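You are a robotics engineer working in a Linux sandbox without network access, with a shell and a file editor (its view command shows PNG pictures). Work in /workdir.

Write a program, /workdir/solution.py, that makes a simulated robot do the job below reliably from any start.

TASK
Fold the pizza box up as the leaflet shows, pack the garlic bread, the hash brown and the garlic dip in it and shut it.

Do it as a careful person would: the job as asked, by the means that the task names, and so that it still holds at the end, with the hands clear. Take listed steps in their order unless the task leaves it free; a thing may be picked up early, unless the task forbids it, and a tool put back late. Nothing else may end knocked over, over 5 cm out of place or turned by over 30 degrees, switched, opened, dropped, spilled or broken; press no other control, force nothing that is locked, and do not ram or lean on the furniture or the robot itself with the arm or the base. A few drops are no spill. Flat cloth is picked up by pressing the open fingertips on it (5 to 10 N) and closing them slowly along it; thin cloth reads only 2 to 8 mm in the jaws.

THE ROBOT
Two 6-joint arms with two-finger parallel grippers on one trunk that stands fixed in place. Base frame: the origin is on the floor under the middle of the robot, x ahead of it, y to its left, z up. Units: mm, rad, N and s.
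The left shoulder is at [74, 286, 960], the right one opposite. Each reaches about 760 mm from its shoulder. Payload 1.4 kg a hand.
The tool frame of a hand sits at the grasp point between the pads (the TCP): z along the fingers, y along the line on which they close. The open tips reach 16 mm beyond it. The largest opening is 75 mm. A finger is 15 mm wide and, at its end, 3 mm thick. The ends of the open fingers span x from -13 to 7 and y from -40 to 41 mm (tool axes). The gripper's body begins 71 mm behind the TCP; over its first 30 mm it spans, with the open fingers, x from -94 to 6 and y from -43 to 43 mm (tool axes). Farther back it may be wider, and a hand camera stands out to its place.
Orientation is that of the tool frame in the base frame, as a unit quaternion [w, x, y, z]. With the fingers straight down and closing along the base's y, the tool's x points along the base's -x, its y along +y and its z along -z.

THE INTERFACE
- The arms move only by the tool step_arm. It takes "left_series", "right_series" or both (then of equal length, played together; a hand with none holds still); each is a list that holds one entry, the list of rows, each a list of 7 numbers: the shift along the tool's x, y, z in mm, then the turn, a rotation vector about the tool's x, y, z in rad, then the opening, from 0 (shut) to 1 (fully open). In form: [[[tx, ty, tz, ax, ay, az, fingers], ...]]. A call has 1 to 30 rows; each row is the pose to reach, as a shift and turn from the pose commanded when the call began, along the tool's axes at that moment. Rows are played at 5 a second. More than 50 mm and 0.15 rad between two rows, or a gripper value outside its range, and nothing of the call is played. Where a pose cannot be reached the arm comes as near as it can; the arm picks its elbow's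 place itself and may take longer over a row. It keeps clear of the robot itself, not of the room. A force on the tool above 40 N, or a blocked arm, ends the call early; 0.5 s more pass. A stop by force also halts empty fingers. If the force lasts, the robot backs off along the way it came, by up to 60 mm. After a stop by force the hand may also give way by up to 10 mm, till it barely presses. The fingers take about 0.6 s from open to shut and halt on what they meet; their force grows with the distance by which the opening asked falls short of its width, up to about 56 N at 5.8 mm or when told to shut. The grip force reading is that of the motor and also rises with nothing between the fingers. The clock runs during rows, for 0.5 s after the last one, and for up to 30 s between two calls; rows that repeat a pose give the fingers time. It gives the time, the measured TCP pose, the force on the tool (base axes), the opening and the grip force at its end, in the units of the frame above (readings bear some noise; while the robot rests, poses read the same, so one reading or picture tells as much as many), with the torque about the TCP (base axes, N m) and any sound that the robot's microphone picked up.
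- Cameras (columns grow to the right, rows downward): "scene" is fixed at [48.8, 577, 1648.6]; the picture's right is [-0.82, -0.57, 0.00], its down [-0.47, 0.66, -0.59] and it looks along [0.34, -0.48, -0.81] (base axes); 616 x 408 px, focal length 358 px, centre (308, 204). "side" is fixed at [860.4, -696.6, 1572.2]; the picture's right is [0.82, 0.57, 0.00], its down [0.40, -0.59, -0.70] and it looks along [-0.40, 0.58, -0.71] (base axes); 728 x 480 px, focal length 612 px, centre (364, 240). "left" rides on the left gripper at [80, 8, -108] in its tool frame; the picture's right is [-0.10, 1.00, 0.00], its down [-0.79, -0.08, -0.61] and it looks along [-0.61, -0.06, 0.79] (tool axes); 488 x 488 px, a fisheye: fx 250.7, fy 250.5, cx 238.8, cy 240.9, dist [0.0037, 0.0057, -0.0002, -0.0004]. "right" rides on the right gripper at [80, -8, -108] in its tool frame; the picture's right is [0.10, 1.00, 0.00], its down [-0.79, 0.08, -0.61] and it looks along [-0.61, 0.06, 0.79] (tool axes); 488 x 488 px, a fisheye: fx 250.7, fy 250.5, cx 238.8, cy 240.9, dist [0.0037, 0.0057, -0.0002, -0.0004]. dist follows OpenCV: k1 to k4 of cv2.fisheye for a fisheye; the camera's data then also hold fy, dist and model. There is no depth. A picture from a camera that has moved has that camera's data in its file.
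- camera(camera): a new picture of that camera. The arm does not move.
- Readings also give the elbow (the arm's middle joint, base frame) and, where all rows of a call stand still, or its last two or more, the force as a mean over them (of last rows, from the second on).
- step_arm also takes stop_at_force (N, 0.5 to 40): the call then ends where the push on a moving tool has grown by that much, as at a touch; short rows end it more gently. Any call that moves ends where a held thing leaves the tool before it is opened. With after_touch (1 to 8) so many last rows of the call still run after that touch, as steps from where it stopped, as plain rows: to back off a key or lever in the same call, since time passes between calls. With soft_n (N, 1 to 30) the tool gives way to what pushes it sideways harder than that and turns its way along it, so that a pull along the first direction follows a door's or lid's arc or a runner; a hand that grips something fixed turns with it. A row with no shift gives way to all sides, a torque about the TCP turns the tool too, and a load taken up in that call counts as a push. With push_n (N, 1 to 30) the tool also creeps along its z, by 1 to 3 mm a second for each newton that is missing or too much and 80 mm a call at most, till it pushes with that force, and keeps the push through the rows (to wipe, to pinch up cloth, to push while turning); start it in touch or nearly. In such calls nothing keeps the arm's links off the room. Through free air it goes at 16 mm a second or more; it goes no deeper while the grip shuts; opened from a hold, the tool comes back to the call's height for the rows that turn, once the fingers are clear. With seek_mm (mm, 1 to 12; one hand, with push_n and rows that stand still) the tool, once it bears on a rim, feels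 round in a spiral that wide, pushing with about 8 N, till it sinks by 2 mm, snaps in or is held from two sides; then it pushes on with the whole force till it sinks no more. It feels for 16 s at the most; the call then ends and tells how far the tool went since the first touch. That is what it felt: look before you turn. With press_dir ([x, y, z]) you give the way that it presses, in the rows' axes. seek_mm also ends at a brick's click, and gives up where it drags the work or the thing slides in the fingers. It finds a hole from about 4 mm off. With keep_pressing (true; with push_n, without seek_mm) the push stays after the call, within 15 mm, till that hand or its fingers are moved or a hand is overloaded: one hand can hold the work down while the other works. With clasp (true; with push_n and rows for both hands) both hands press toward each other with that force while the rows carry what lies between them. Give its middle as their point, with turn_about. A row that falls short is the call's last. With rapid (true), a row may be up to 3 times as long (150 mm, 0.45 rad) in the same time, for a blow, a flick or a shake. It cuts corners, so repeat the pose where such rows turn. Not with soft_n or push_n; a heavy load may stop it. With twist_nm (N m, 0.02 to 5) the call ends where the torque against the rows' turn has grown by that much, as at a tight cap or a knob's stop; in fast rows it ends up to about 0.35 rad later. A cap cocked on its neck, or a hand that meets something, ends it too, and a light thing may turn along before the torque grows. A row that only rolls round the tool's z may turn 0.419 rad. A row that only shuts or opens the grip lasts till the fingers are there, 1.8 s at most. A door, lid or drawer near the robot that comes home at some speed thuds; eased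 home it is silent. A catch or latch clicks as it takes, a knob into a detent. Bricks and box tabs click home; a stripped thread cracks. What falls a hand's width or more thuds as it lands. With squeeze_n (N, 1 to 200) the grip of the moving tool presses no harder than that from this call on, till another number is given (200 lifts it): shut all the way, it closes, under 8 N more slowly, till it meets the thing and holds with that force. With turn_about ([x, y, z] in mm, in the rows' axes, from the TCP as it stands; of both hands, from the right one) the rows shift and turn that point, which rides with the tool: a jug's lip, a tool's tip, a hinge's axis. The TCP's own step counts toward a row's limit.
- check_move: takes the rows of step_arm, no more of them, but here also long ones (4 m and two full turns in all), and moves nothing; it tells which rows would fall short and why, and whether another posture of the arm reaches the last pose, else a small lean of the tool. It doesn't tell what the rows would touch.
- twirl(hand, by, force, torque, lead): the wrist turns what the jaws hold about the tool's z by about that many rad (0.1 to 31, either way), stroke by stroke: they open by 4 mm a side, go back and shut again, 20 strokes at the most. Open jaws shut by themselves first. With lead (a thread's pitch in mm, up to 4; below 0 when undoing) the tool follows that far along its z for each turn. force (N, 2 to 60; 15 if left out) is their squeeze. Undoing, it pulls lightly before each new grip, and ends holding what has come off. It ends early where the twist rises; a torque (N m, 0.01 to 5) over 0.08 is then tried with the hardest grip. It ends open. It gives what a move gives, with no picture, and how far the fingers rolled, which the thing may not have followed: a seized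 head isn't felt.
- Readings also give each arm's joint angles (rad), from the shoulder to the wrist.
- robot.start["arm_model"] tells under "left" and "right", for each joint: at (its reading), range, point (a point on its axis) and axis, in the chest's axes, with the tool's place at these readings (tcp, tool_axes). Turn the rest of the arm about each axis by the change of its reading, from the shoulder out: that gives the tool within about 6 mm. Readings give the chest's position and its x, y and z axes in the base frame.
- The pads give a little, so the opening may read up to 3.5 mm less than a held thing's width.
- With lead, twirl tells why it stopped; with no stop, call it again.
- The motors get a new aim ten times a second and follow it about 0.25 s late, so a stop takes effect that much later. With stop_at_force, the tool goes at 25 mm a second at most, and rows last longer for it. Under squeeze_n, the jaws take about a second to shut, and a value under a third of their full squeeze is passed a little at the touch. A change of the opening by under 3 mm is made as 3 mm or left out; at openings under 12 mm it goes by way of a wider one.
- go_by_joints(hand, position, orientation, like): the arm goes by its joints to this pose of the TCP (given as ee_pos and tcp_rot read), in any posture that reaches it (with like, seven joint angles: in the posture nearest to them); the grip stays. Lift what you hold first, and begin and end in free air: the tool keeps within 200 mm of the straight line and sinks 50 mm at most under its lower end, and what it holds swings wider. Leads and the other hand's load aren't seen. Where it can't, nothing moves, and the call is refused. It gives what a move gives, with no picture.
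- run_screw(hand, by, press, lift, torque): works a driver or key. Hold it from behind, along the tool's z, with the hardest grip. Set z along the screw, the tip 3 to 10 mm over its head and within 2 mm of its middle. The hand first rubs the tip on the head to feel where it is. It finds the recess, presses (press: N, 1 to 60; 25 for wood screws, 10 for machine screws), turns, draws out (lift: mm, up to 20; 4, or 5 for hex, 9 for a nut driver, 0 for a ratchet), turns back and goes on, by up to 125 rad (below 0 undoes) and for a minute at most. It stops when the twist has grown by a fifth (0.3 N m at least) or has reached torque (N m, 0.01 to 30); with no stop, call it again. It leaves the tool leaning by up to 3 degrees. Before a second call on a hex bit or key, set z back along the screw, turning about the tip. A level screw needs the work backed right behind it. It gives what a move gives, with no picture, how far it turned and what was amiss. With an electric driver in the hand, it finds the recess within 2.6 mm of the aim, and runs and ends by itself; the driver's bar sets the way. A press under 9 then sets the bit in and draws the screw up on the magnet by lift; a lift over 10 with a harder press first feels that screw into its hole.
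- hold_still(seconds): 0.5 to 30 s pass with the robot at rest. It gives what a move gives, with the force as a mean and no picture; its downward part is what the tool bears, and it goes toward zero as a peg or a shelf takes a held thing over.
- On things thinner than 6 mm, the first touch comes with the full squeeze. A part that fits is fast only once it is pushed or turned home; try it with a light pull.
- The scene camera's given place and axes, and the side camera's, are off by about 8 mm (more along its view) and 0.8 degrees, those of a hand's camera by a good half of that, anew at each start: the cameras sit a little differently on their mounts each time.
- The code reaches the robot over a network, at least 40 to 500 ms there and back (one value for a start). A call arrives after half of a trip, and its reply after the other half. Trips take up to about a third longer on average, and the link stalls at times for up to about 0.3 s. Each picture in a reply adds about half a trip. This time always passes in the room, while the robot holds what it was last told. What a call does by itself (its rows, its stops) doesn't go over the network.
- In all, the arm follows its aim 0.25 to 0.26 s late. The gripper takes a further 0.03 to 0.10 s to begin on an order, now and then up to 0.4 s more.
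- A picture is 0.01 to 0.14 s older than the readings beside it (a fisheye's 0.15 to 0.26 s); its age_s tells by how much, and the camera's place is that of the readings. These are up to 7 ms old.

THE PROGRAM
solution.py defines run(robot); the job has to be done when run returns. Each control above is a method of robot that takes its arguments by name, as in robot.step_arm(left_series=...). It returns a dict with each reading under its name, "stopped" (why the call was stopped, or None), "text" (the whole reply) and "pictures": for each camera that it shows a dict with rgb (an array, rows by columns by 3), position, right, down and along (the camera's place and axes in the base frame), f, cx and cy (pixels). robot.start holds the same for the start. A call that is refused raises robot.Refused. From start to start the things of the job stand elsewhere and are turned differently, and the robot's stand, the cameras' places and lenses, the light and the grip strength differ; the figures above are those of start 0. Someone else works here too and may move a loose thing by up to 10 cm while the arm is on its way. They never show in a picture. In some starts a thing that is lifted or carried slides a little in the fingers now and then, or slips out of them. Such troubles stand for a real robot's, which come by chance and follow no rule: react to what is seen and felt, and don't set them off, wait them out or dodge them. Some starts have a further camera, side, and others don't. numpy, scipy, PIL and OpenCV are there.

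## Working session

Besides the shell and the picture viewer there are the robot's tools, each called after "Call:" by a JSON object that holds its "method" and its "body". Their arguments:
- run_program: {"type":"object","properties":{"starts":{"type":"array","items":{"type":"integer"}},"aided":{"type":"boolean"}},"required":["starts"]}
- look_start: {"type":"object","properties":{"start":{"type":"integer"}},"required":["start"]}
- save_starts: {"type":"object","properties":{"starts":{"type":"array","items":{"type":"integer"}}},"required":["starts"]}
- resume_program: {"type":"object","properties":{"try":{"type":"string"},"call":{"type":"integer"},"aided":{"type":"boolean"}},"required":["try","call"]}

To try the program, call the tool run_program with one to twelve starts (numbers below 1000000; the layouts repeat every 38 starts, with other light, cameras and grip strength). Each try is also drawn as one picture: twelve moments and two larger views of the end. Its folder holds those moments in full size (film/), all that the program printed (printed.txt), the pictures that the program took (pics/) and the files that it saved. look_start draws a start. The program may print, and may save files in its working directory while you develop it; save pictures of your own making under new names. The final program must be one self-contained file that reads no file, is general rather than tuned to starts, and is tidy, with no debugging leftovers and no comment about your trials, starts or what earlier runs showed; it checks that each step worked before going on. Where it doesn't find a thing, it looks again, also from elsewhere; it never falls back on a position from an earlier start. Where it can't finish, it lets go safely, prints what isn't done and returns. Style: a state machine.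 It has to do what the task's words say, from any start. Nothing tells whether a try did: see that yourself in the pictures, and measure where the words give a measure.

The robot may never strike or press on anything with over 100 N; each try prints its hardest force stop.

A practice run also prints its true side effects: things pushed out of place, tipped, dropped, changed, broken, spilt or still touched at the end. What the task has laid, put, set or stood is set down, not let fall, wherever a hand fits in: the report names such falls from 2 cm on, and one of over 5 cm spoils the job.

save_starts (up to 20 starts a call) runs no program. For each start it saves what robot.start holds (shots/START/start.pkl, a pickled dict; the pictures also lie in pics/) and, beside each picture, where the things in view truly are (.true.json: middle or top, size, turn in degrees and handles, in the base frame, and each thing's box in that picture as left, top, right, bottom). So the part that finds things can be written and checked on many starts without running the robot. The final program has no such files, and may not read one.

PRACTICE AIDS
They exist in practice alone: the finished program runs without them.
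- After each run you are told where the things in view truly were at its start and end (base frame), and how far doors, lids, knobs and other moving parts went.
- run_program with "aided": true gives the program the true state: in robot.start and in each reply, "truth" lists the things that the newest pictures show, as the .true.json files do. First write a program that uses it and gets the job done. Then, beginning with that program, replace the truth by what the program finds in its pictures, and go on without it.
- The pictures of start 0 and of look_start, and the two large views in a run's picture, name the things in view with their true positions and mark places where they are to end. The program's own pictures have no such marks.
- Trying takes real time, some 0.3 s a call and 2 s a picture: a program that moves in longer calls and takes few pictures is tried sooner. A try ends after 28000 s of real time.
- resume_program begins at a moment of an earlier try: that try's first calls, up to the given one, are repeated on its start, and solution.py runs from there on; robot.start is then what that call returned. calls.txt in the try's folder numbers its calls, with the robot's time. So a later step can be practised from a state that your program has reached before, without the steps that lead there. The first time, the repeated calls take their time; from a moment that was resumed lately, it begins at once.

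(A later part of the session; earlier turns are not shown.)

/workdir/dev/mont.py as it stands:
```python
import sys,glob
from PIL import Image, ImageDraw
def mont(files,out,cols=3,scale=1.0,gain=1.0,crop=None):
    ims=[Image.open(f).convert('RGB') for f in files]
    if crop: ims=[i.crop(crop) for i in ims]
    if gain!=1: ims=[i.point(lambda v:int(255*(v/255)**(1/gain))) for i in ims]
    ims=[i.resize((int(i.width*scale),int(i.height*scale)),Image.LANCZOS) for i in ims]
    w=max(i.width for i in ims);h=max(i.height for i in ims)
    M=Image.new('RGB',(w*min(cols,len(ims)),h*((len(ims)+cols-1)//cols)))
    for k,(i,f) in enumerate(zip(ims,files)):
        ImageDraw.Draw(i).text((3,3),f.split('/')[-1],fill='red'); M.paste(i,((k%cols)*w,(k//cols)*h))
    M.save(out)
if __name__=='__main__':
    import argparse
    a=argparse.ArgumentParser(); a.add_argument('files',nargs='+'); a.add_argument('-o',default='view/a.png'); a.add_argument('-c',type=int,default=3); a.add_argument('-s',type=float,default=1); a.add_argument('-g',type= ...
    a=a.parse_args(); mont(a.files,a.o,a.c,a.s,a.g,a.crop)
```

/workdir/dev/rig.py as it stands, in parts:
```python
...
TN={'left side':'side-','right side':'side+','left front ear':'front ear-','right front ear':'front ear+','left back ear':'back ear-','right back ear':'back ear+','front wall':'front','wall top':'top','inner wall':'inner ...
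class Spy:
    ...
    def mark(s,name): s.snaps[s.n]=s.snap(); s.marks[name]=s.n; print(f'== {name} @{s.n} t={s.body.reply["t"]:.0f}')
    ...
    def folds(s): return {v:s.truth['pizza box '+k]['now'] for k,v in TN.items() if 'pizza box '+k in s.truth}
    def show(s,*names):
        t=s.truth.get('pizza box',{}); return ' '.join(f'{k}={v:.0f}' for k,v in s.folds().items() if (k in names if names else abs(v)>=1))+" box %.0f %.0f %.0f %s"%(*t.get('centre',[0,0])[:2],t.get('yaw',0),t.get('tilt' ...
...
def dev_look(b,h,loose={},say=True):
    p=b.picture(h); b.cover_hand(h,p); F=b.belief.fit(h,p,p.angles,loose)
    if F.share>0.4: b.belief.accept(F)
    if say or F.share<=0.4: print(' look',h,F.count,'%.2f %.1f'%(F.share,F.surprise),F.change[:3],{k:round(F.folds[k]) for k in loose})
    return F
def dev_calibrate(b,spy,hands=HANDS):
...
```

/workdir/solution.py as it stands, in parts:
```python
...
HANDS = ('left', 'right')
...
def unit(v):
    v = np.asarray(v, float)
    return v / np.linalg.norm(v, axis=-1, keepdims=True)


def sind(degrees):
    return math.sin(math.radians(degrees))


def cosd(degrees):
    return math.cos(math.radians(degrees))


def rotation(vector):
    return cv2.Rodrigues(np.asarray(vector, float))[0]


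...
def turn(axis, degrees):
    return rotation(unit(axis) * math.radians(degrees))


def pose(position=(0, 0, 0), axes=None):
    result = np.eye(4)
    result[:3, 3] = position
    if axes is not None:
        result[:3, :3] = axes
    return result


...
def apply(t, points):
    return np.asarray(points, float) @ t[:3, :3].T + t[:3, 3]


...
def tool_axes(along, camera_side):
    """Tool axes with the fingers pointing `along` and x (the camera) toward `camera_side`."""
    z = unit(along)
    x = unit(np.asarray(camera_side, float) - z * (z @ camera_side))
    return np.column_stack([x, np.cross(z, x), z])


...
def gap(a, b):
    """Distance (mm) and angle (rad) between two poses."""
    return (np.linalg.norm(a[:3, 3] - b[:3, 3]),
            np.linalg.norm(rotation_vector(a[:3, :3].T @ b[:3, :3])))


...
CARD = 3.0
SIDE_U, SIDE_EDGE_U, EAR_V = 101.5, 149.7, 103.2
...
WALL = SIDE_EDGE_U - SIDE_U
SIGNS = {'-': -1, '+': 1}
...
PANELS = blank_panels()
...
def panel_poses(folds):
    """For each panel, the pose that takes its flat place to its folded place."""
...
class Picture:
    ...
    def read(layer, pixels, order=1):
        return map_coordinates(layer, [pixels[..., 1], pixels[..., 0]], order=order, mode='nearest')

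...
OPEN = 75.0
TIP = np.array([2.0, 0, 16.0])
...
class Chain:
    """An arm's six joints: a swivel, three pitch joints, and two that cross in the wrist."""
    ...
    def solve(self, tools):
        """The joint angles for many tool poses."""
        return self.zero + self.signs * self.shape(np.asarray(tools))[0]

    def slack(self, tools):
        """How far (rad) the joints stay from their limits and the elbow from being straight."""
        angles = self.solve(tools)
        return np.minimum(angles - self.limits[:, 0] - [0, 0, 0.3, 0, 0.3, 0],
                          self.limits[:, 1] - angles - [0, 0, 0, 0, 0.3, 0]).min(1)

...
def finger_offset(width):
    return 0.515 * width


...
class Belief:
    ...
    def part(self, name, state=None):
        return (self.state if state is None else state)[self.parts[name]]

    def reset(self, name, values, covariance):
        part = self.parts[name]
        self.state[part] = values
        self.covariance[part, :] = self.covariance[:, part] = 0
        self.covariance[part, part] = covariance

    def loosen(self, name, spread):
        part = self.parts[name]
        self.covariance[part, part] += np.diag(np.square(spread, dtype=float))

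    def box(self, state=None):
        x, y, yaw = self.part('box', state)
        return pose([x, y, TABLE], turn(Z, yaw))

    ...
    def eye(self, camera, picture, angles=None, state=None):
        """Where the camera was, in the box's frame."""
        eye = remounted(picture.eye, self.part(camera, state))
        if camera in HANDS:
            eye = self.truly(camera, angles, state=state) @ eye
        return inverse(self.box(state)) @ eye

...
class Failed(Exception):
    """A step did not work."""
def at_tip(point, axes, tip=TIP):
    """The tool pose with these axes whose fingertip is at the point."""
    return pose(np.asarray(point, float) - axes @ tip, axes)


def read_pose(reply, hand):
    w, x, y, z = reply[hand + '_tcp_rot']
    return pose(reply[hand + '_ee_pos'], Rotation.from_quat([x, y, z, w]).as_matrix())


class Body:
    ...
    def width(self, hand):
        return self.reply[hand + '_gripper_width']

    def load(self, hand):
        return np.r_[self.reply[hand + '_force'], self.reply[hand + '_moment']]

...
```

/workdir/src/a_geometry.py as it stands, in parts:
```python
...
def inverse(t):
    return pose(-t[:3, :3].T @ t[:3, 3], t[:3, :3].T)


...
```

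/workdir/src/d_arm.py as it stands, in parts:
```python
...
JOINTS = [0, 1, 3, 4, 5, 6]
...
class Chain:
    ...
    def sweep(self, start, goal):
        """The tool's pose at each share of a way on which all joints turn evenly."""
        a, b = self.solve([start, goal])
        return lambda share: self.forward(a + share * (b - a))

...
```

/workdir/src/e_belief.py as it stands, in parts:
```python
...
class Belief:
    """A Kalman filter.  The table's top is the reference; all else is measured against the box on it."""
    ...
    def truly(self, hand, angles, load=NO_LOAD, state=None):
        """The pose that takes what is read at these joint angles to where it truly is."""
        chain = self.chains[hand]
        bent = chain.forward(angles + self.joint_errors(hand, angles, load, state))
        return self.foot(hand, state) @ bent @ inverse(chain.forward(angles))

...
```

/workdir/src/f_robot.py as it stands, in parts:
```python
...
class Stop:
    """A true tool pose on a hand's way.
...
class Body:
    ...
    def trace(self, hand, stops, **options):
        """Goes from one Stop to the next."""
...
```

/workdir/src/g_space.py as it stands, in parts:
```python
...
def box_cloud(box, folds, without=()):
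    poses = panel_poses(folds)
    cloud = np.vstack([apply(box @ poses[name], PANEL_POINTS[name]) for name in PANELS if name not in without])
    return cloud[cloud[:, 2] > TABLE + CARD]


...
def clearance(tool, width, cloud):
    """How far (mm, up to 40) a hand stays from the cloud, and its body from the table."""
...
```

```bash
cd /workdir && cat > src/h_moves.py <<'E'


# --------------------------------------------------------------------------
# Ways of bending a crease with one hand
# --------------------------------------------------------------------------

KEEPS, KEEPS_HELD, SETTING_TIME = 0.5, 0.59, 4.0        # the share of a bend that stays, and after so many s
SLIDES_AT = 55.0                                        # an edge sticks to a pad that it meets more squarely
JAW = 1 / (2 * finger_offset(1.0))                      # the opening read, for each mm between the pads


class Jaws:
    """A hand set across a crease: one fingertip, the anchor, stands on the flat card inside of it."""

    def __init__(self, box, name, along, flip, inset):
        panel = PANELS[name]
        self.axis = box[:3, :3] @ panel.axis
        self.out = np.cross(Z, self.axis)
        self.crease = apply(box, panel.crease.mean(0)) + along * self.axis
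        self.axes = tool_axes(-Z, flip * self.axis)
        self.inner = -np.sign(self.axes[:, 1] @ self.out)
        self.inset = inset

    def stop(self, roll, between, lift=0.0, press=0.0, **more):
        """Rolled inward round the anchor by `roll` degrees, with `between` mm from pad to pad."""
        anchor = TIP + self.inner * between / 2 * Y
        place = self.crease - self.inset * self.out + (CARD / 2 + lift) * Z
        return Stop(at_tip(place, turn(self.axis, roll) @ self.axes, anchor), push=-press * Z, tip=anchor, **more)


class Stroke:
    """The anchor holds the card down, the other pad takes the panel's free edge, and the hand rolls."""

    PRESS = 24.0

    def __init__(self, jaws, length, angle, roll):
        self.jaws, self.length = jaws, length
        first = -3.0 if angle < 8 else -1.0
        self.rolls = np.linspace(first, roll, 1 + math.ceil((roll - first) / 7.5))
        heights = length * sind(angle - first) + jaws.inset * (np.sin(np.radians(self.rolls)) - sind(first))
        leans = np.degrees(np.arcsin((heights / length).clip(-1, 1)))
        self.leans = np.minimum(90, leans + 3 * (leans - SLIDES_AT).clip(0))
        self.gaps = [jaws.inset * cosd(r) + length * cosd(lean) + CARD / 2 * sind(lean)
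                     for r, lean in zip(self.rolls, self.leans)]
        self.peak = roll + self.leans[-1]
        self.wide = min(OPEN / JAW, jaws.inset + length * cosd(angle) + 10)

    def take(self):
        stop, first = self.jaws.stop, self.rolls[0]
        return [stop(first, self.wide, 9, opening=self.wide * JAW), stop(first, self.wide, 9),
                stop(first, self.wide, 0, 4, rows=2), stop(first, self.wide, 0, self.PRESS, rows=2),
                stop(first, self.gaps[0], 0, self.PRESS, opening=0, rows=3)]

    def roll(self):
        return [self.jaws.stop(roll, between, 0, self.PRESS) for roll, between in zip(self.rolls[1:], self.gaps[1:])]

    def release(self):
        stop, roll = self.jaws.stop, self.rolls[-1]
        wide = min(OPEN / JAW, self.gaps[-1] + 45)
        return [stop(roll, wide, 0, 18, opening=wide * JAW, rows=2), stop(0.7 * roll, OPEN / JAW, 8, opening=OPEN),
                stop(0, OPEN / JAW, 9)]


def pinch_tool(box, folds, name, spot, inward, flip):
    """The tool pose with the fingertips on both faces of a panel, at its flat `spot`, pointing `inward`."""
    inward = unit([*inward, 0])
    flat = at_tip([*spot, CARD / 2], tool_axes(inward, flip * np.cross(Z, inward)))
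    return box @ panel_poses(folds)[name] @ flat


def backed(tool, distance):
    return tool @ pose([0, 0, -distance])


def raised(tool, height):
    return pose([0, 0, height]) @ tool
E
cat > dev/x_common.py <<'E'
def cloud(b,without=()): return np.vstack([TRUNK,box_cloud(b.belief.box(),b.belief.folds,without)])
def travel(b,h,goal,opening=OPEN):
    now=b.tool(h); C=cloud(b); ch=b.chains[h]
    for top in np.arange(max(now[2,3],goal[2,3]),1100,30):
        a,c=raised(now,top-now[2,3]),raised(goal,top-goal[2,3]); way=ch.sweep(a,c)
        if min(clearance(way(s),opening,C) for s in np.linspace(0.05,.95,12))>10: break
    else: raise Failed('no way')
    b.trace(h,[Stop(a)]*int(top>now[2,3]+3)+[Stop(c,opening,swing=True),Stop(goal)])
def rate(b,h,tools,widths,C):
    s=b.chains[h].slack(np.array(tools)).min()
    return min(s*100,min(clearance(t,w,C) for t,w in zip(tools,np.broadcast_to(widths,len(tools)))))
def sync(b,spy,h='left'):
    b.belief.folds.update(spy.folds()); b.belief.loosen('box',[4,4,1.5]); F=dev_look(b,h,say=False)
    t=spy.truth['pizza box']; e=b.belief.part('box')-[*t['centre'][:2],t['yaw']]
    if abs(e).max()>2: print(' boxerr',e)
    if abs(e).max()>4: b.belief.reset('box',[*t['centre'][:2],t['yaw']],np.diag([1,1,.2]))
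def ratchet(b,spy,name,strokes,length,names=None,alongs=(0,-30,30),h='left',offset=0,hold=4):
    names=names or [name]; C=cloud(b,[n for n in PANELS if n in names]); B=b.belief.box()
    def score(c):
        J=Jaws(B,name,*c,strokes[-1][0]); T=[J.stop(0,75,70).tool,J.stop(0,75).tool,J.stop(strokes[-1][1],20).tool]
        return rate(b,h,T,[75,75,20],C)-abs(c[0])*.05
    c=max([(a,f) for a in alongs for f in(1,-1)],key=score); print(name,c,'%.0f'%score(c))
    travel(b,h,Jaws(B,name,*c,strokes[0][0]).stop(0,75,70).tool); sync(b,spy); B=b.belief.box(); pre=[]
    ang=sum(spy.folds()[n] for n in names)
    for k,(d,roll) in enumerate(strokes):
        S=Stroke(Jaws(B,name,*c,d),length,ang+offset,roll)
        b.trace(h,pre+S.take(),squeeze_n=16 if k==0 else 12); a0=sum(spy.folds()[n] for n in names); w0=b.width(h)
        b.trace(h,S.roll()+S.roll()[-1:]*(int(hold*5)-3 if k==len(strokes)-1 and hold else 0)); pre=S.release()
        print(f' take {ang:.0f}/{a0:.0f} w {S.gaps[0]*JAW:.0f}/{w0:.0f} roll {S.peak-offset:.0f} w {S.gaps[-1]*JAW:.0f}/{b.width(h):.0f}',spy.show(*names))
        ang=KEEPS*(S.peak-offset)
    b.trace(h,pre+[S.jaws.stop(0,75,70)]); sync(b,spy); print(' rest',spy.show(*names))
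def ear(b,spy,name,peak=135,h='left',press=0):
    sg=SIGNS[name[-1]]; way=-1 if 'front' in name else 1; side='side'+name[-1]; now=spy.folds()[name]
    def tool(a,f,B,s=86): return pinch_tool(B,{side:s,name:a},name,(sg*126,way*(EAR_V+36)),(-sg,0),f)
    C=cloud(b,[name,side]); B=b.belief.box()
    def score(c): return rate(b,h,[backed(tool(now,c[0],B),70)]+[tool(a,c[0],B) for a in np.linspace(now,c[1],6)],[40]+[5]*6,C)
    for top in (peak,peak-15,100,85,70):
        c=max([(f,top) for f in(1,-1)],key=score)
        if score(c)>4: break
    print(name,c,'%.0f'%score(c)); f=c[0]; s0=spy.folds()[side]
    travel(b,h,backed(tool(now,f,B,s0),70),45); sync(b,spy); B=b.belief.box()
    b.trace(h,[Stop(tool(now,f,B,s0),pace=25),Stop(tool(now,f,B,s0),0),Stop(tool(now,f,B),push=-press*Z,rows=2)],squeeze_n=25); print(' w %.1f'%b.width(h),spy.show(name,side))
    st=[Stop(tool(a,f,B),push=-press*Z) for a in np.linspace(now,top,1+math.ceil((top-now)/7.8))[1:]]
    b.trace(h,st+st[-1:]*15); print(' bent',spy.show(name,side))
    rest=KEEPS_HELD*top
    b.trace(h,[Stop(tool(a,f,B)) for a in np.linspace(top,rest,1+math.ceil((top-rest)/7.8))[1:]]+[Stop(tool(rest,f,B,s0)),Stop(tool(rest,f,B,s0),35),Stop(backed(tool(rest,f,B,s0),70))])
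    sync(b,spy); print(' rest',spy.show(name,side))
E
cat > dev/e15.py <<'E'
def experiment(b,spy):
    dev_calibrate(b,spy,['left']); spy.mark('cal')
    ratchet(b,spy,'side+',[(22,22),(24,42),(18,40)],WALL); spy.mark('side+')
    ratchet(b,spy,'side-',[(22,22),(24,42),(18,40)],WALL); spy.mark('side-')
    ear(b,spy,'front ear+'); spy.mark('e1')
    ear(b,spy,'back ear+',press=3); spy.mark('e2')
E
cat > dev/mk <<'E'
#!/bin/bash
# dev/mk exp.py [run mark]
cat /workdir/src/*.py /workdir/dev/rig.py /workdir/dev/x_common.py "$1" > /workdir/solution.py
if [ -n "$2" ]; then python3 - "$2" "$3" >> /workdir/solution.py <<'P'
import sys,pickle,base64,zlib,glob
D=pickle.load(open(glob.glob(f'/workdir/runs/{sys.argv[1]}*/log.pkl')[0],'rb')); n=int(sys.argv[2])
print('RESUME=',(n,base64.b64encode(zlib.compress(D['snaps'][n]))))
P
fi
E
cat > dev/fake.py <<'E'
"""dry run of an experiment: a robot that just follows its rows"""
import pickle,sys,json,glob,numpy as np
g={}; exec(compile(open('/workdir/solution.py').read(),'solution.py','exec'),g); globals().update(g)
class Fake:
    class Refused(Exception): pass
    def __init__(s,n):
        s.start=pickle.load(open(f'/workdir/shots/{n}/start.pkl','rb')); L=pickle.load(open('/workdir/dev/layouts.pkl','rb'))[n]
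        for k in TN: L.setdefault('pizza box '+k,dict(name='pizza box '+k,now=0.))
        s.start['truth']=list(L.values()); s.r=dict(s.start); s.ch={h:Chain(s.start['arm_model'][h],np.array(s.start['chest position'])) for h in HANDS}
    def step_arm(s,**kw):
        for h in HANDS:
            if h+'_series' in kw:
                rows=np.array(kw[h+'_series'][0]); json.dumps(kw); T0=read_pose(s.r,h); Ts=[T0]+[T0@pose(r[:3],rotation(r[3:6])) for r in rows]
                assert len(rows)<=30 and all(gap(a,b)[0]<=50 and gap(a,b)[1]<=.15 for a,b in zip(Ts,Ts[1:])),'row too long'
                if s.ch[h].slack(np.array(Ts)).min()<-0.05: print('LIMIT',s.ch[h].slack(np.array(Ts)).min())
                T=Ts[-1]; q=Rotation.from_matrix(T[:3,:3]).as_quat(); a=s.ch[h].solve([T])[0]
                s.r.update({h+'_ee_pos':T[:3,3],h+'_tcp_rot':[q[3],*q[:3]],h+'_gripper_width':rows[-1,6]*75,h+'_joint angles':np.insert(a,2,0),'t':s.r['t']+.2*len(rows)+.8})
        return dict(s.r)
    def hold_still(s,seconds): s.r['t']+=seconds; return dict(s.r)
    def camera(s,camera): s.r['t']+=.6; return dict(s.r)
class F: share=1
g['dev_look']=lambda *a,**k:F; g['fit_mount']=lambda *a:(np.zeros(6),np.eye(6))
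import os; os.chdir('/tmp'); g['run'](Fake(int(sys.argv[1])))
E
dev/mk dev/e15.py; time python3 dev/fake.py 17
```

```text
box [364. 249.  -5.]  box 364 249 -5 
== cal @5 t=12
side+ (0, 1) 37
 take 0/0 w 68/0 roll 36 w 66/0 side+=0 box 364 249 -5 
 take 18/0 w 68/0 roll 84 w 53/0 side+=0 box 364 249 -5 
 take 42/0 w 53/0 roll 130 w 15/0 side+=0 box 364 249 -5 
 rest side+=0 box 364 249 -5 
== side+ @13 t=38
side- (30, -1) 8
 take 0/0 w 68/0 roll 36 w 66/0 side-=0 box 364 249 -5 
 take 18/0 w 68/0 roll 84 w 53/0 side-=0 box 364 249 -5 
 take 42/0 w 53/0 roll 130 w 15/0 side-=0 box 364 249 -5 
 rest side-=0 box 364 249 -5 
== side- @21 t=63
front ear+ (1, 135) 22
LIMIT -1.2010810043118172
LIMIT -1.092022221325345
 w 0.0 side+=0 front ear+=-0 box 364 249 -5 
 bent side+=0 front ear+=-0 box 364 249 -5 
LIMIT -1.0803753727080625
 rest side+=0 front ear+=-0 box 364 249 -5 
== e1 @26 t=83
back ear+ (-1, 135) 33
LIMIT -1.2366994183206341
LIMIT -1.0940209314182712
 w 0.0 side+=0 back ear+=0 box 364 249 -5 
 bent side+=0 back ear+=0 box 364 249 -5 
LIMIT -1.0822057693916858
 rest side+=0 back ear+=0 box 364 249 -5 
== e2 @31 t=104
real	0m1.053s
user	0m1.131s
sys	0m0.080s
```

Call:
{"method": "run_program", "body": {"starts": [17], "aided": true}}

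```text
start 17: the program ran to its end; ended at 26 s after 14 calls; force stops 1, the hardest at 40 N; side effects: order box right side is still touched; picture: runs/019_start17/film.png
truly, at the start (base frame, mm): pizza box middle [364.0, 249.0, 741.0], turned -5.0 degrees; garlic bread middle [362.0, -241.0, 760.0], turned -176.0 degrees; pizza box inside top [364.0, 250.0, 743.0], turned -5.0 degrees; hash brown middle [372.0, -151.0, 759.0], turned 174.0 degrees; garlic dip middle [353.0, -68.0, 764.0], turned -168.0 degrees; order board middle [362.0, -156.0, 745.0], turned 180.0 degrees; pizza box inner wall middle [347.0, 65.0, 741.0], turned to 0.0 degrees (shut 90.0, open 0.0); pizza box left front ear middle [227.0, 128.0, 741.0], turned to 0.0 degrees (shut 90.0, open 0.0); pizza box wall top middle [349.0, 91.0, 741.0], turned to -0.0 degrees (shut 90.0, open 0.0); pizza box front wall middle [352.0, 119.0, 741.0], turned to -0.0 degrees (shut 90.0, open 0.0); pizza box left side middle [238.0, 260.0, 741.0], turned to 0.0 degrees (shut 90.0, open 0.0); pizza box right front ear middle [477.0, 105.0, 741.0], turned to -0.0 degrees (shut 90.0, open 0.0); pizza box right side middle [489.0, 237.0, 741.0], turned to 0.0 degrees (shut 90.0, open 0.0); pizza box left back ear middle [250.0, 390.0, 741.0], turned to 0.0 degrees (shut 90.0, open 0.0); pizza box back wall middle [375.0, 379.0, 741.0], turned to -0.0 degrees (shut 90.0, open 0.0); pizza box right back ear middle [500.0, 367.0, 741.0], turned to 0.0 degrees (shut 90.0, open 0.0)
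truly, at the end (base frame, mm): pizza box middle [369.0, 249.0, 741.0], turned -5.0 degrees; garlic bread middle [362.0, -241.0, 760.0], turned -176.0 degrees; pizza box inside top [369.0, 251.0, 743.0], turned -5.0 degrees; hash brown middle [372.0, -151.0, 759.0], turned 174.0 degrees; garlic dip middle [353.0, -68.0, 764.0], turned -168.0 degrees; pizza box right side middle [494.0, 238.0, 741.0], turned to -0.0 degrees (shut 90.0, open 0.0); pizza box right back ear middle [506.0, 367.0, 742.0], turned to 0.9 degrees (shut 90.0, open 0.0); pizza box right front ear middle [482.0, 106.0, 742.0], turned to 0.7 degrees (shut 90.0, open 0.0); pizza box back wall middle [381.0, 379.0, 742.0], turned to 0.0 degrees (shut 90.0, open 0.0); pizza box front wall middle [357.0, 119.0, 742.0], turned to 0.0 degrees (shut 90.0, open 0.0); pizza box wall top middle [354.0, 92.0, 742.0], turned to -0.0 degrees (shut 90.0, open 0.0); pizza box inner wall middle [352.0, 65.0, 742.0], turned to -0.0 degrees (shut 90.0, open 0.0); order board middle [362.0, -156.0, 745.0], turned 180.0 degrees; pizza box leaflet middle [707.0, 274.0, 873.0], turned -81.0 degrees; pizza box left side middle [244.0, 261.0, 742.0], turned to 0.0 degrees (shut 90.0, open 0.0); pizza box right lid wing middle [508.0, 497.0, 742.0], turned to 0.0 degrees (shut 90.0, open 0.0)
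truly, parts that move: pizza box inner wall turns from 90 (shut) to 0 (open) degrees: 0 at the start, 0 to 0 on the way, -0 at the end; pizza box left front ear turns from 90 (shut) to 0 (open) degrees: 0 at the start, 0 to 0 on the way, 0 at the end; pizza box wall top turns from 90 (shut) to 0 (open) degrees: -0 at the start, -0 to -0 on the way, -0 at the end; pizza box front wall turns from 90 (shut) to 0 (open) degrees: -0 at the start, -0 to -0 on the way, 0 at the end; pizza box left side turns from 90 (shut) to 0 (open) degrees: 0 at the start, 0 to 0 on the way, 0 at the end; pizza box right front ear turns from 90 (shut) to 0 (open) degrees: -0 at the start, -0 to 0.7 on the way, 0.7 at the end; pizza box right side turns from 90 (shut) to 0 (open) degrees: 0 at the start, 0 to 0.3 on the way, -0 at the end; pizza box left back ear turns from 90 (shut) to 0 (open) degrees: 0 at the start, 0 to 0 on the way, 0 at the end
box [363.8 249.4  -5. ]  box 364 249 -5 
== cal @9 t=13
side+ (0, 1) 37
 take 0/0 w 68/66 roll 36 w 66/33 side+=0 box 369 249 -5 
FAILED the left arm stopped: stopped in row 14 (left hand): the force on the tool passed its limit at 40 N (the readings are from after the stop); the commanded pose is now the measured one
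```

```bash
cd /workdir && cat > dev/calls.py <<'E'
import sys
exec(open('/workdir/dev/lib.py').read())
D=pickle.load(open(glob.glob(f'/workdir/runs/{sys.argv[1]}*/log.pkl')[0],'rb')); a,z=int(sys.argv[2]),int(sys.argv[3]); h=sys.argv[4] if len(sys.argv)>4 else 'left'
snap=pickle.loads(D['snaps'][min([k for k in D['snaps'] if k>=z] or [max(D['snaps'])])])
ch={k:Chain(D['model'][k],np.array([0,0,960.])) for k in HANDS}; bel=Belief(ch); vars(bel).update(snap['belief'])
for e in D['log']:
    if a<=e['n']<=z and e['name']!='camera':
        r=e['reply']; ang=np.array(r[h+'_joint angles'])[JOINTS]; ld=np.r_[r[h+'_force'],r[h+'_moment']]
        T=bel.truly(h,ang,ld)@read_pose(r,h); t=e['true'].get('pizza box'); B=pose([*t['centre'][:2],740],turn(Z,t['yaw'])) if t else bel.box(); T=inverse(B)@T; w=r[h+'_gripper_width']
        print(e['n'],'t%.1f'%r['t'],'tips',apply(T,TIP+Y*finger_offset(w)),apply(T,TIP-Y*finger_offset(w)),'z',np.round(T[:3,2],2).tolist(),'w',w,'g',r[h+'_gripper_force'],'F',ld[:3]@B[:3,:3],t and (t['centre'][:2],t['yaw']),r['stopped'] or '')
E
python3 dev/calls.py 019 10 14; python3 dev/calls.py 015 20 39
```

```text
10 t16.6 tips [78.4  0.8 74.2] [155.7   0.2  74.5] z [0.0, 0.0, -1.0] w 75.0 g 0.1 F [-0.1  0.4  1.2] ([364.0, 249.0], -5.0) 
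12 t19.6 tips [81.7 -0.1  3.9] [149.5  -0.1   1.2] z [-0.04, -0.0, -1.0] w 65.9 g 14.3 F [ 1.   0.1 29.2] ([367.0, 248.0], -5.0) 
13 t22.0 tips [84.4  0.5  4. ] [116.1   0.4  15.9] z [0.35, 0.0, -0.94] w 32.9 g 0.0 F [-0.4 -1.2 21. ] ([369.0, 249.0], -5.0) 
14 t25.7 tips [74.   0.9  5.2] [146.9   1.1   4.6] z [-0.01, 0.0, -1.0] w 70.8 g 0.1 F [-1.2 -0.3  3.3] ([369.0, 249.0], -5.0) stopped in row 14 (left hand): the force on the tool passed its limit at 40 N (the readings are from after the stop); the commanded pose is now the measured oneTraceback (most recent call last):
  File "/workdir/dev/calls.py", line 9, in <module>
    T=bel.truly(h,ang,ld)@read_pose(r,h); t=e['true'].get('pizza box'); B=pose([*t['centre'][:2],740],turn(Z,t['yaw'])) if t else bel.box(); T=inverse(B)@T; w=r[h+'_gripper_width']
                                            ~^^^^^^^^
KeyError: 'true'
```

```bash
cd /workdir && sed -i "s/t=e\['true'\].get('pizza box')/t=e.get('true',{}).get('pizza box')/" dev/calls.py; python3 dev/calls.py 015 20 39; cat runs/015*/printed.txt | head -20; cat runs/011*/printed.txt runs/012*/printed.txt runs/013*/printed.txt | cut -c1-200; cat dev/e9.py; python3 dev/mont.py runs/019*/film/0[6-9]*.png -c 2 -s 1 -o view/a.png; ls runs/019*/film
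```

```text
20 t38.4 tips [ 41.4 472.6 202.1] [ 23.5 397.4 202.7] z [0.0, -0.01, -1.0] w 75.0 g 0.0 F [-0.3 -0.   0.1] None 
21 t42.1 tips [155.8  -1.2  59.7] [85.8 -1.3 62.8] z [-0.04, 0.0, -1.0] w 68.0 g 0.0 F [-1.2  1.1  0.7] None 
22 t43.4 tips [155.9  -1.9  13.1] [86.  -1.9 15.9] z [-0.04, -0.0, -1.0] w 68.0 g 0.1 F [-0.5 -0.1  0.4] None 
24 t44.9 tips [157.5   1.1   6.3] [87.5  1.5  9.4] z [-0.04, 0.01, -1.0] w 68.0 g 0.0 F [0.5 0.7 0.2] None 
25 t46.8 tips [157.6  -1.4   0.5] [84.8 -1.1  4.3] z [-0.05, -0.0, -1.0] w 70.8 g 0.1 F [-0.6 -0.8  5.3] None 
26 t48.5 tips [156.7   2.1   0.5] [84.5  1.7  3.5] z [-0.04, 0.02, -1.0] w 70.2 g 0.1 F [-7.4  1.7 28.6] None 
27 t50.2 tips [150.1  -0.4   0.7] [85.9 -0.4  3.4] z [-0.04, 0.0, -1.0] w 62.4 g 14.2 F [-0.9  0.  29.5] None 
28 t51.7 tips [143.7   0.2  25.7] [86.2  0.5  3. ] z [0.37, -0.01, -0.93] w 60.0 g 13.1 F [-0.6  1.3 28. ] None 
29 t52.7 tips [158.8  -0.   33.2] [88.2  0.1  3.8] z [0.38, -0.0, -0.92] w 74.2 g 0.0 F [-1.7  1.4 19. ] None 
30 t54.2 tips [164.   -0.4   9.4] [87.  -0.   8.7] z [0.01, -0.0, -1.0] w 74.8 g 0.0 F [ 0.5 -0.3 -0.4] None 
31 t55.3 tips [157.6  -0.6   7.5] [86.8 -0.2  7.3] z [0.0, 0.0, -1.0] w 68.8 g 0.1 F [ 0.8 -1.1  0.1] None 
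32 t56.6 tips [156.4   0.1   2.9] [85.6  0.4  3.3] z [-0.0, 0.0, -1.0] w 68.8 g 0.0 F [-0.5  1.4  4.7] None 
33 t58.0 tips [156.3   1.4   3. ] [85.2  1.7  3.5] z [-0.01, 0.01, -1.0] w 69.0 g 0.4 F [-1.   1.1 29.2] None 
34 t59.7 tips [149.3   0.8   2.9] [84.6  1.   3.4] z [-0.01, 0.01, -1.0] w 62.8 g 13.2 F [-0.9  1.5 28.5] None 
35 t61.2 tips [129.5   0.8  42.9] [88.6  1.1  6.4] z [0.67, 0.0, -0.75] w 53.2 g 7.0 F [-0.5  2.2 26.4] None 
36 t62.3 tips [144.6  -0.9  57.1] [90.5 -0.6  6.1] z [0.69, 0.01, -0.73] w 72.2 g 0.0 F [ 0.6  0.4 17.5] None 
37 t64.2 tips [162.2   1.1   9.6] [84.9  1.   9.5] z [0.0, 0.01, -1.0] w 75.0 g 0.0 F [-1.2  1.1  0.4] None 
38 t65.6 tips [162.1   1.7  88.1] [84.9  1.7 88.3] z [-0.0, 0.01, -1.0] w 75.0 g 0.1 F [-1.7  0.2 -0.1] None 
box [319.3  46.1  13.5]  box [319.0, 46.0, 741.0] 13.0 tilt 0
 look left 69 0.63 1.5 [-0.2 -1.7  1. ] {}
22 side+=32 box [322.0, 46.0, 741.0] 13.0 tilt 0
back side+=10 box [322.0, 46.0, 741.0] 13.0 tilt 0
42 side+=64 box [322.0, 46.0, 741.0] 13.0 tilt 0
back side+=29 box [320.0, 45.0, 741.0] 13.0 tilt 0
 look left 135 0.63 0.6 [-0.4 -0.  -0.4] {'side+': 27}
FAILED the right arm stopped: stopped in row 19 (right hand): the force on the tool passed its limit at 41 N (the readings are from after the stop); the commanded pose is now the measured one
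box [319.2  46.2  13.5]  box [319.0, 46.0, 741.0] 13.0 tilt 0
pin [ 15.7 -62.4   3.1] [ 0.8 -3.2 30.5]
 look left 89 0.82 1.3 [ 0.8 -1.4  1.3] {}
above [156.5  67.8  17.7] [-0.1 -0.3  0.7]  box [319.0, 46.0, 741.0] 13.0 tilt 0
touch [154.3  69.5   0.6] [-2.   0.6  3.5]  box [319.0, 46.0, 741.0] 13.0 tilt 0
push [152.1  66.2   1.1] [6.4 0.3 3.1]  box [319.0, 46.0, 741.0] 13.0 tilt 0
lift10 [150.5  66.7   7.2] [ 6.   0.9 -3.4] side+=7 box [319.0, 46.0, 741.0] 13.0 tilt 0
lift25 [118.4  79.3  22.2] [ 0.5  0.2 -0.9]  box [319.0, 46.0, 741.0] 14.0 tilt 0
lift45 [113.2  76.3  36. ] [-0.1 -0.5 -0.1]  box [319.0, 46.0, 741.0] 14.0 tilt 0
lift65 [109.3  73.6  44.8] [ 1.6 -1.1  0. ]  box [319.0, 46.0, 741.0] 14.0 tilt 0
off [149.3  68.2  42.5] [ 1.5 -1.   0.4]  box [319.0, 46.0, 741.0] 14.0 tilt 0
box [319.2  46.2  13.4]  box [319.0, 46.0, 741.0] 13.0 tilt 0
pin [ 14.9 -61.9   3.2] [-1.4 -1.6 31.5]
 look left 80 0.75 1.3 [ 1.  -0.9  1.3] {}
above [155.1  69.5  16.7] [-1.2  1.5  0.6]  box [319.0, 46.0, 741.0] 13.0 tilt 0
touch [156.3  68.    1.3] [ 0.7 -1.1  3. ]  box [319.0, 46.0, 741.0] 13.0 tilt 0
push [140.6  73.3   1.5] [11.7  3.   2.2]  box [312.0, 41.0, 741.0] 17.0 tilt 0
lift5 [122.2  82.3   5.1] [ 5.8  3.  -2.5] side+=4 box [304.0, 35.0, 741.0] 22.0 tilt 0
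lift10 [89.1 87.2 16.8] [ 1.  -0.3 -0.1]  box [304.0, 35.0, 741.0] 22.0 tilt 0
lift15 [87.1 87.2 21.1] [ 0.5 -0.7  0.2]  box [304.0, 35.0, 741.0] 22.0 tilt 0
lift25 [87.2 87.1 28.5] [0.1 0.2 0.2]  box [304.0, 35.0, 741.0] 22.0 tilt 0
lift35 [88.1 85.  34.2] [ 0.7 -0.4 -0.8]  box [304.0, 35.0, 741.0] 22.0 tilt 0
lift50 [92.4 80.5 41.1] [ 2.1 -0.4  0.2]  box [304.0, 35.0, 741.0] 22.0 tilt 0
lift65 [96.1 77.7 47.1] [ 1.3  0.1 -1. ]  box [304.0, 35.0, 741.0] 22.0 tilt 0
off [145.7  70.1  42.3] [-1.6  0.6  0.2]  box [304.0, 35.0, 741.0] 22.0 tilt 0
box [319.1  46.2  13.5]  box [319.0, 46.0, 741.0] 13.0 tilt 0
 look left 79 0.61 1.6 [-0.5 -1.8  0.7] {}
touch A [90.7 -0.8  3.7] B [158.6  -0.6   0.8] w 66.0 0.1 [-0.6  0.9  4.2]  box [319.0, 46.0, 741.0] 13.0 tilt 0
press A [90.   0.3  3.8] B [157.5   0.7   0.7] w 65.6 0.0 [-5.1  0.6 27.4]  box [320.0, 46.0, 741.0] 13.0 tilt 0
squeeze A [91.8 -0.9  3.6] B [151.5  -0.7   0.8] w 58.0 9.8 [-0.1 -0.3 27.1]  box [321.0, 46.0, 741.0] 13.0 tilt 0
roll5 A [91.4 -2.6  4. ] B [150.5  -2.7   9.2] w 57.6 8.7 [ 1.6  0.4 25.3] side+=9 box [321.0, 46.0, 741.0] 13.0 tilt 0
roll15 A [91.6 -3.1  3.8] B [148.1  -3.1  19. ] w 56.8 10.9 [ 2.  -0.1 24.6] side+=22 box [321.0, 46.0, 741.0] 13.0 tilt 0
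roll25 A [92.1 -2.2  4.5] B [143.5  -2.3  28.8] w 55.2 10.1 [ 0.4  0.7 25.4] side+=34 box [321.0, 46.0, 741.0] 13.0 tilt 0
roll35 A [96.2 -3.3  6. ] B [132.3  -3.1  31.3] w 42.8 0.0 [ 1.6  1.  18.9] side+=17 box [319.0, 45.0, 741.0] 13.0 tilt 0
roll45 A [98.1 -4.6  8. ] B [104.6  -4.5  14. ] w 8.6 0.2 [ 0.8 -0.2 18.4] side+=17 box [320.0, 46.0, 741.0] 13.0 tilt 0
open A [97.3 -4.4  6.7] B [149.5  -3.5  61.7] w 73.6 0.1 [ 2.3  0.4 15.9] side+=17 box [321.0, 45.0, 741.0] 13.0 tilt 0
back A [96.7 -3.3  3.6] B [173.3  -3.6  12.1] w 74.8 0.0 [-0.5  0.1 14.6] side+=17 box [321.0, 45.0, 741.0] 13.0 tilt 0
5s A [96.6 -2.9  3.6] B [173.2  -3.2  12.1] w 74.8 0.1 [-0.8  0.5 15.5] side+=17 box [321.0, 45.0, 741.0] 13.0 tilt 0
def experiment(b,spy):
    dev_calibrate(b,spy); B=b.belief.box(); U,V=B[:3,0],B[:3,1]
    h='left'; v=0; d=12; w=66
    R=tool_axes(-Z,V); s=np.sign(R[:,1]@U)   # finger s is the outer one
    def A(w): return TIP+[0,-s*finger_offset(w),0]
    def T(phi,w,z=3,u=101.5-d): return at_tip(apply(B,(u,v,z)),turn(V,-phi)@R,A(w))
    def say(t):
        L=inverse(B)@b.tool(h); ww=b.width(h)
        print(t,'A',apply(L,A(ww)),'B',apply(L,TIP+[0,s*finger_offset(ww),0]),'w',ww,b.reply[h+'_gripper_force'],b.load(h)[:3],spy.show())
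    b.swing(h,T(-2.5,w,60),opening=w); b.follow(h,[T(-2.5,w,12)],rest=1); dev_look(b,h); B=b.belief.box()
    b.follow(h,[T(-2.5,w)],-4*Z,pace=4,rest=1); say('touch')
    b.follow(h,[T(-3.2,w)],-24*Z,A(w),pace=5,rest=1); say('press')
    b.follow(h,[T(-3.2,59)],-24*Z,A(59),opening=0,rest=6,squeeze_n=14); say('squeeze')
    for phi in (5,15,25,35,45):
        ww=b.width(h); b.follow(h,[T(phi,ww)],-22*Z,A(ww),pace=8,rest=1); say(f'roll{phi}')
    b.follow(h,[T(45,75)],-15*Z,A(75),opening=75,rest=3); say('open')
    b.follow(h,[T(p,75) for p in (35,25,15,5)],-15*Z,A(75),pace=12,rest=2); say('back')
    b.reply=b.robot.hold_still(seconds=5); say('5s')
    b.robot.camera(camera='side')
00_0s.png
01_0s.png
02_5s.png
03_5s.png
04_13s.png
05_13s.png
06_20s.png
07_20s.png
08_26s.png
09_26s.png
10_26s.png
11_26s.png
```

```bash
cd /workdir && python3 - <<'E'
s=open('src/h_moves.py').read()
a=s.index("    PRESS = 24.0"); e=s.index("def pinch_tool")
s=s[:a]+'''    def __init__(self, jaws, length, angle, roll):
        self.jaws, self.length, self.flat = jaws, length, angle < 8
        self.press = 19.0 if self.flat else 15.0
        first = -3.0 if self.flat else -1.0
        self.rolls = np.r_[[-3, -2, -1, 1] * self.flat, np.linspace(first + 8 * self.flat, roll,
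                                                                    1 + math.ceil((roll - first - 8 * self.flat) / 7.5))]
        heights = length * sind(angle - first) + jaws.inset * (np.sin(np.radians(self.rolls)) - sind(first))
        leans = np.degrees(np.arcsin((heights / length).clip(-1, 1)))
        self.leans = np.minimum(90, leans + 3 * (leans - SLIDES_AT).clip(0))
        self.gaps = [jaws.inset * cosd(r) + length * cosd(lean) + CARD / 2 * sind(lean)
                     for r, lean in zip(self.rolls, self.leans)]
        self.peak = roll + self.leans[-1]
        self.wide = min(OPEN / JAW, jaws.inset + length * cosd(angle) + 9)

    def take(self):
        stop, first, between = self.jaws.stop, self.rolls[0], self.gaps[0]
        if self.flat:
            centred = [stop(first, between + 2, 9, opening=self.wide * JAW), stop(first, between + 2, 5),
                       stop(first, between + 2, 0, 3, rows=2), stop(first, between, 0, 3, opening=between * JAW, rows=2)]
            return centred + [stop(first, between, 0, self.press, rows=3),
                              stop(first, between, 0, self.press, opening=0, rows=2)]
        return [stop(first, self.wide, 9, opening=self.wide * JAW), stop(first, self.wide, 0, 3, rows=2),
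                stop(first, self.wide, 0, self.press, rows=2), stop(first, between, 0, self.press, opening=0, rows=3)]

    def roll(self):
        return [self.jaws.stop(roll, between, 0, self.press) for roll, between in zip(self.rolls[1:], self.gaps[1:])]

    def release(self):
        stop, roll = self.jaws.stop, self.rolls[-1]
        wide = min(OPEN / JAW, self.gaps[-1] + 45)
        return [stop(roll, wide, 0, 13, opening=wide * JAW, rows=2), stop(0.7 * roll, OPEN / JAW, 9, opening=OPEN),
                stop(0, OPEN / JAW, 10)]


'''+s[e:]
open('src/h_moves.py','w').write(s)
E
dev/mk dev/e15.py; python3 dev/fake.py 17 | head -12
```

```text
box [364. 249.  -5.]  box 364 249 -5 
== cal @5 t=12
side+ (0, 1) 37
 take 0/0 w 68/0 roll 36 w 66/0 side+=0 box 364 249 -5 
Traceback (most recent call last):
  File "/workdir/dev/fake.py", line 23, in <module>
    import os; os.chdir('/tmp'); g['run'](Fake(int(sys.argv[1])))
                                 ~~~~~~~~^^^^^^^^^^^^^^^^^^^^^^^^
  File "solution.py", line 997, in run
    try: experiment(b,spy)
         ~~~~~~~~~~^^^^^^^
  File "solution.py", line 1049, in experiment
    ratchet(b,spy,'side+',[(22,22),(24,42),(18,40)],WALL); spy.mark('side+')
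    ~~~~~~~^^^^^^^^^^^^^^^^^^^^^^^^^^^^^^^^^^^^^^^^^^^^^^
  File "solution.py", line 1025, in ratchet
    S=Stroke(Jaws(B,name,*c,d),length,ang+offset,roll)
  File "solution.py", line 895, in __init__
    self.rolls = np.r_[[-3, -2, -1, 1] * self.flat, np.linspace(first + 8 * self.flat, roll,
                       ~~~~~~~~~~~~~~~~^~~~~~~~~~~
TypeError: can't multiply sequence by non-int of type 'numpy.bool'
```

Call:
{"method": "run_program", "body": {"starts": [17], "aided": true}}

```text
start 17: the program crashed; ended at 27 s after 13 calls; force stops 0; side effects: order box is still touched; picture: runs/020_start17/film.png
truly, at the start (base frame, mm): pizza box middle [364.0, 249.0, 741.0], turned -5.0 degrees; garlic bread middle [362.0, -241.0, 760.0], turned -176.0 degrees; pizza box inside top [364.0, 250.0, 743.0], turned -5.0 degrees; hash brown middle [372.0, -151.0, 759.0], turned 174.0 degrees; garlic dip middle [353.0, -68.0, 764.0], turned -168.0 degrees; order board middle [362.0, -156.0, 745.0], turned 180.0 degrees; pizza box inner wall middle [347.0, 65.0, 741.0], turned to 0.0 degrees (shut 90.0, open 0.0); pizza box left front ear middle [227.0, 128.0, 741.0], turned to 0.0 degrees (shut 90.0, open 0.0); pizza box wall top middle [349.0, 91.0, 741.0], turned to -0.0 degrees (shut 90.0, open 0.0); pizza box front wall middle [352.0, 119.0, 741.0], turned to -0.0 degrees (shut 90.0, open 0.0); pizza box left side middle [238.0, 260.0, 741.0], turned to 0.0 degrees (shut 90.0, open 0.0); pizza box right front ear middle [477.0, 105.0, 741.0], turned to -0.0 degrees (shut 90.0, open 0.0); pizza box right side middle [489.0, 237.0, 741.0], turned to 0.0 degrees (shut 90.0, open 0.0); pizza box left back ear middle [250.0, 390.0,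 741.0], turned to 0.0 degrees (shut 90.0, open 0.0); pizza box back wall middle [375.0, 379.0, 741.0], turned to -0.0 degrees (shut 90.0, open 0.0); pizza box right back ear middle [500.0, 367.0, 741.0], turned to 0.0 degrees (shut 90.0, open 0.0)
truly, at the end (base frame, mm): pizza box middle [365.0, 249.0, 741.0], turned -5.0 degrees; garlic bread middle [362.0, -241.0, 760.0], turned -176.0 degrees; pizza box inside top [365.0, 250.0, 743.0], turned -5.0 degrees; hash brown middle [372.0, -151.0, 759.0], turned 174.0 degrees; garlic dip middle [353.0, -68.0, 764.0], turned -168.0 degrees; pizza box right side middle [490.0, 237.0, 741.0], turned to 0.1 degrees (shut 90.0, open 0.0); pizza box right back ear middle [502.0, 367.0, 742.0], turned to 0.1 degrees (shut 90.0, open 0.0); pizza box right front ear middle [478.0, 106.0, 742.0], turned to 0.1 degrees (shut 90.0, open 0.0); pizza box back wall middle [377.0, 379.0, 741.0], turned to 0.0 degrees (shut 90.0, open 0.0); pizza box front wall middle [353.0, 118.0, 742.0], turned to 0.1 degrees (shut 90.0, open 0.0); pizza box wall top middle [351.0, 91.0, 742.0], turned to -0.0 degrees (shut 90.0, open 0.0); pizza box inner wall middle [349.0, 64.0, 742.0], turned to -0.0 degrees (shut 90.0, open 0.0); order board middle [362.0, -156.0, 745.0], turned 180.0 degrees; pizza box left side middle [240.0, 260.0, 742.0], turned to 0.0 degrees (shut 90.0, open 0.0); pizza box leaflet middle [707.0, 274.0, 873.0], turned -81.0 degrees; pizza box left back ear middle [252.0, 389.0, 742.0], turned to 0.0 degrees (shut 90.0, open 0.0)
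truly, parts that move: pizza box inner wall turns from 90 (shut) to 0 (open) degrees: 0 at the start, 0 to 0 on the way, -0 at the end; pizza box left front ear turns from 90 (shut) to 0 (open) degrees: 0 at the start, 0 to 0 on the way, 0 at the end; pizza box wall top turns from 90 (shut) to 0 (open) degrees: -0 at the start, -0 to -0 on the way, -0 at the end; pizza box front wall turns from 90 (shut) to 0 (open) degrees: -0 at the start, -0 to 0.1 on the way, 0.1 at the end; pizza box left side turns from 90 (shut) to 0 (open) degrees: 0 at the start, 0 to 0 on the way, 0 at the end; pizza box right front ear turns from 90 (shut) to 0 (open) degrees: -0 at the start, -0 to 0.1 on the way, 0.1 at the end; pizza box right side turns from 90 (shut) to 0 (open) degrees: 0 at the start, 0 to 0.1 on the way, 0.1 at the end; pizza box left back ear turns from 90 (shut) to 0 (open) degrees: 0 at the start, 0 to 0 on the way, 0 at the end
box [363.8 249.4  -5. ]  box 364 249 -5 
== cal @9 t=12
side+ (0, 1) 37
 take 0/0 w 68/66 roll 36 w 66/44 side+=0 box 365 249 -5 
Traceback (most recent call last):
  File "solution.py", line 997, in run
    try: experiment(b,spy)
         ~~~~~~~~~~^^^^^^^
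  File "solution.py", line 1049, in experiment
    ratchet(b,spy,'side+',[(22,22),(24,42),(18,40)],WALL); spy.mark('side+')
    ~~~~~~~^^^^^^^^^^^^^^^^^^^^^^^^^^^^^^^^^^^^^^^^^^^^^^
  File "solution.py", line 1025, in ratchet
    S=Stroke(Jaws(B,name,*c,d),length,ang+offset,roll)
  File "solution.py", line 895, in __init__
    self.rolls = np.r_[[-3, -2, -1, 1] * self.flat, np.linspace(first + 8 * self.flat, roll,
                       ~~~~~~~~~~~~~~~~^~~~~~~~~~~
TypeError: can't multiply sequence by non-int of type 'numpy.bool'
```

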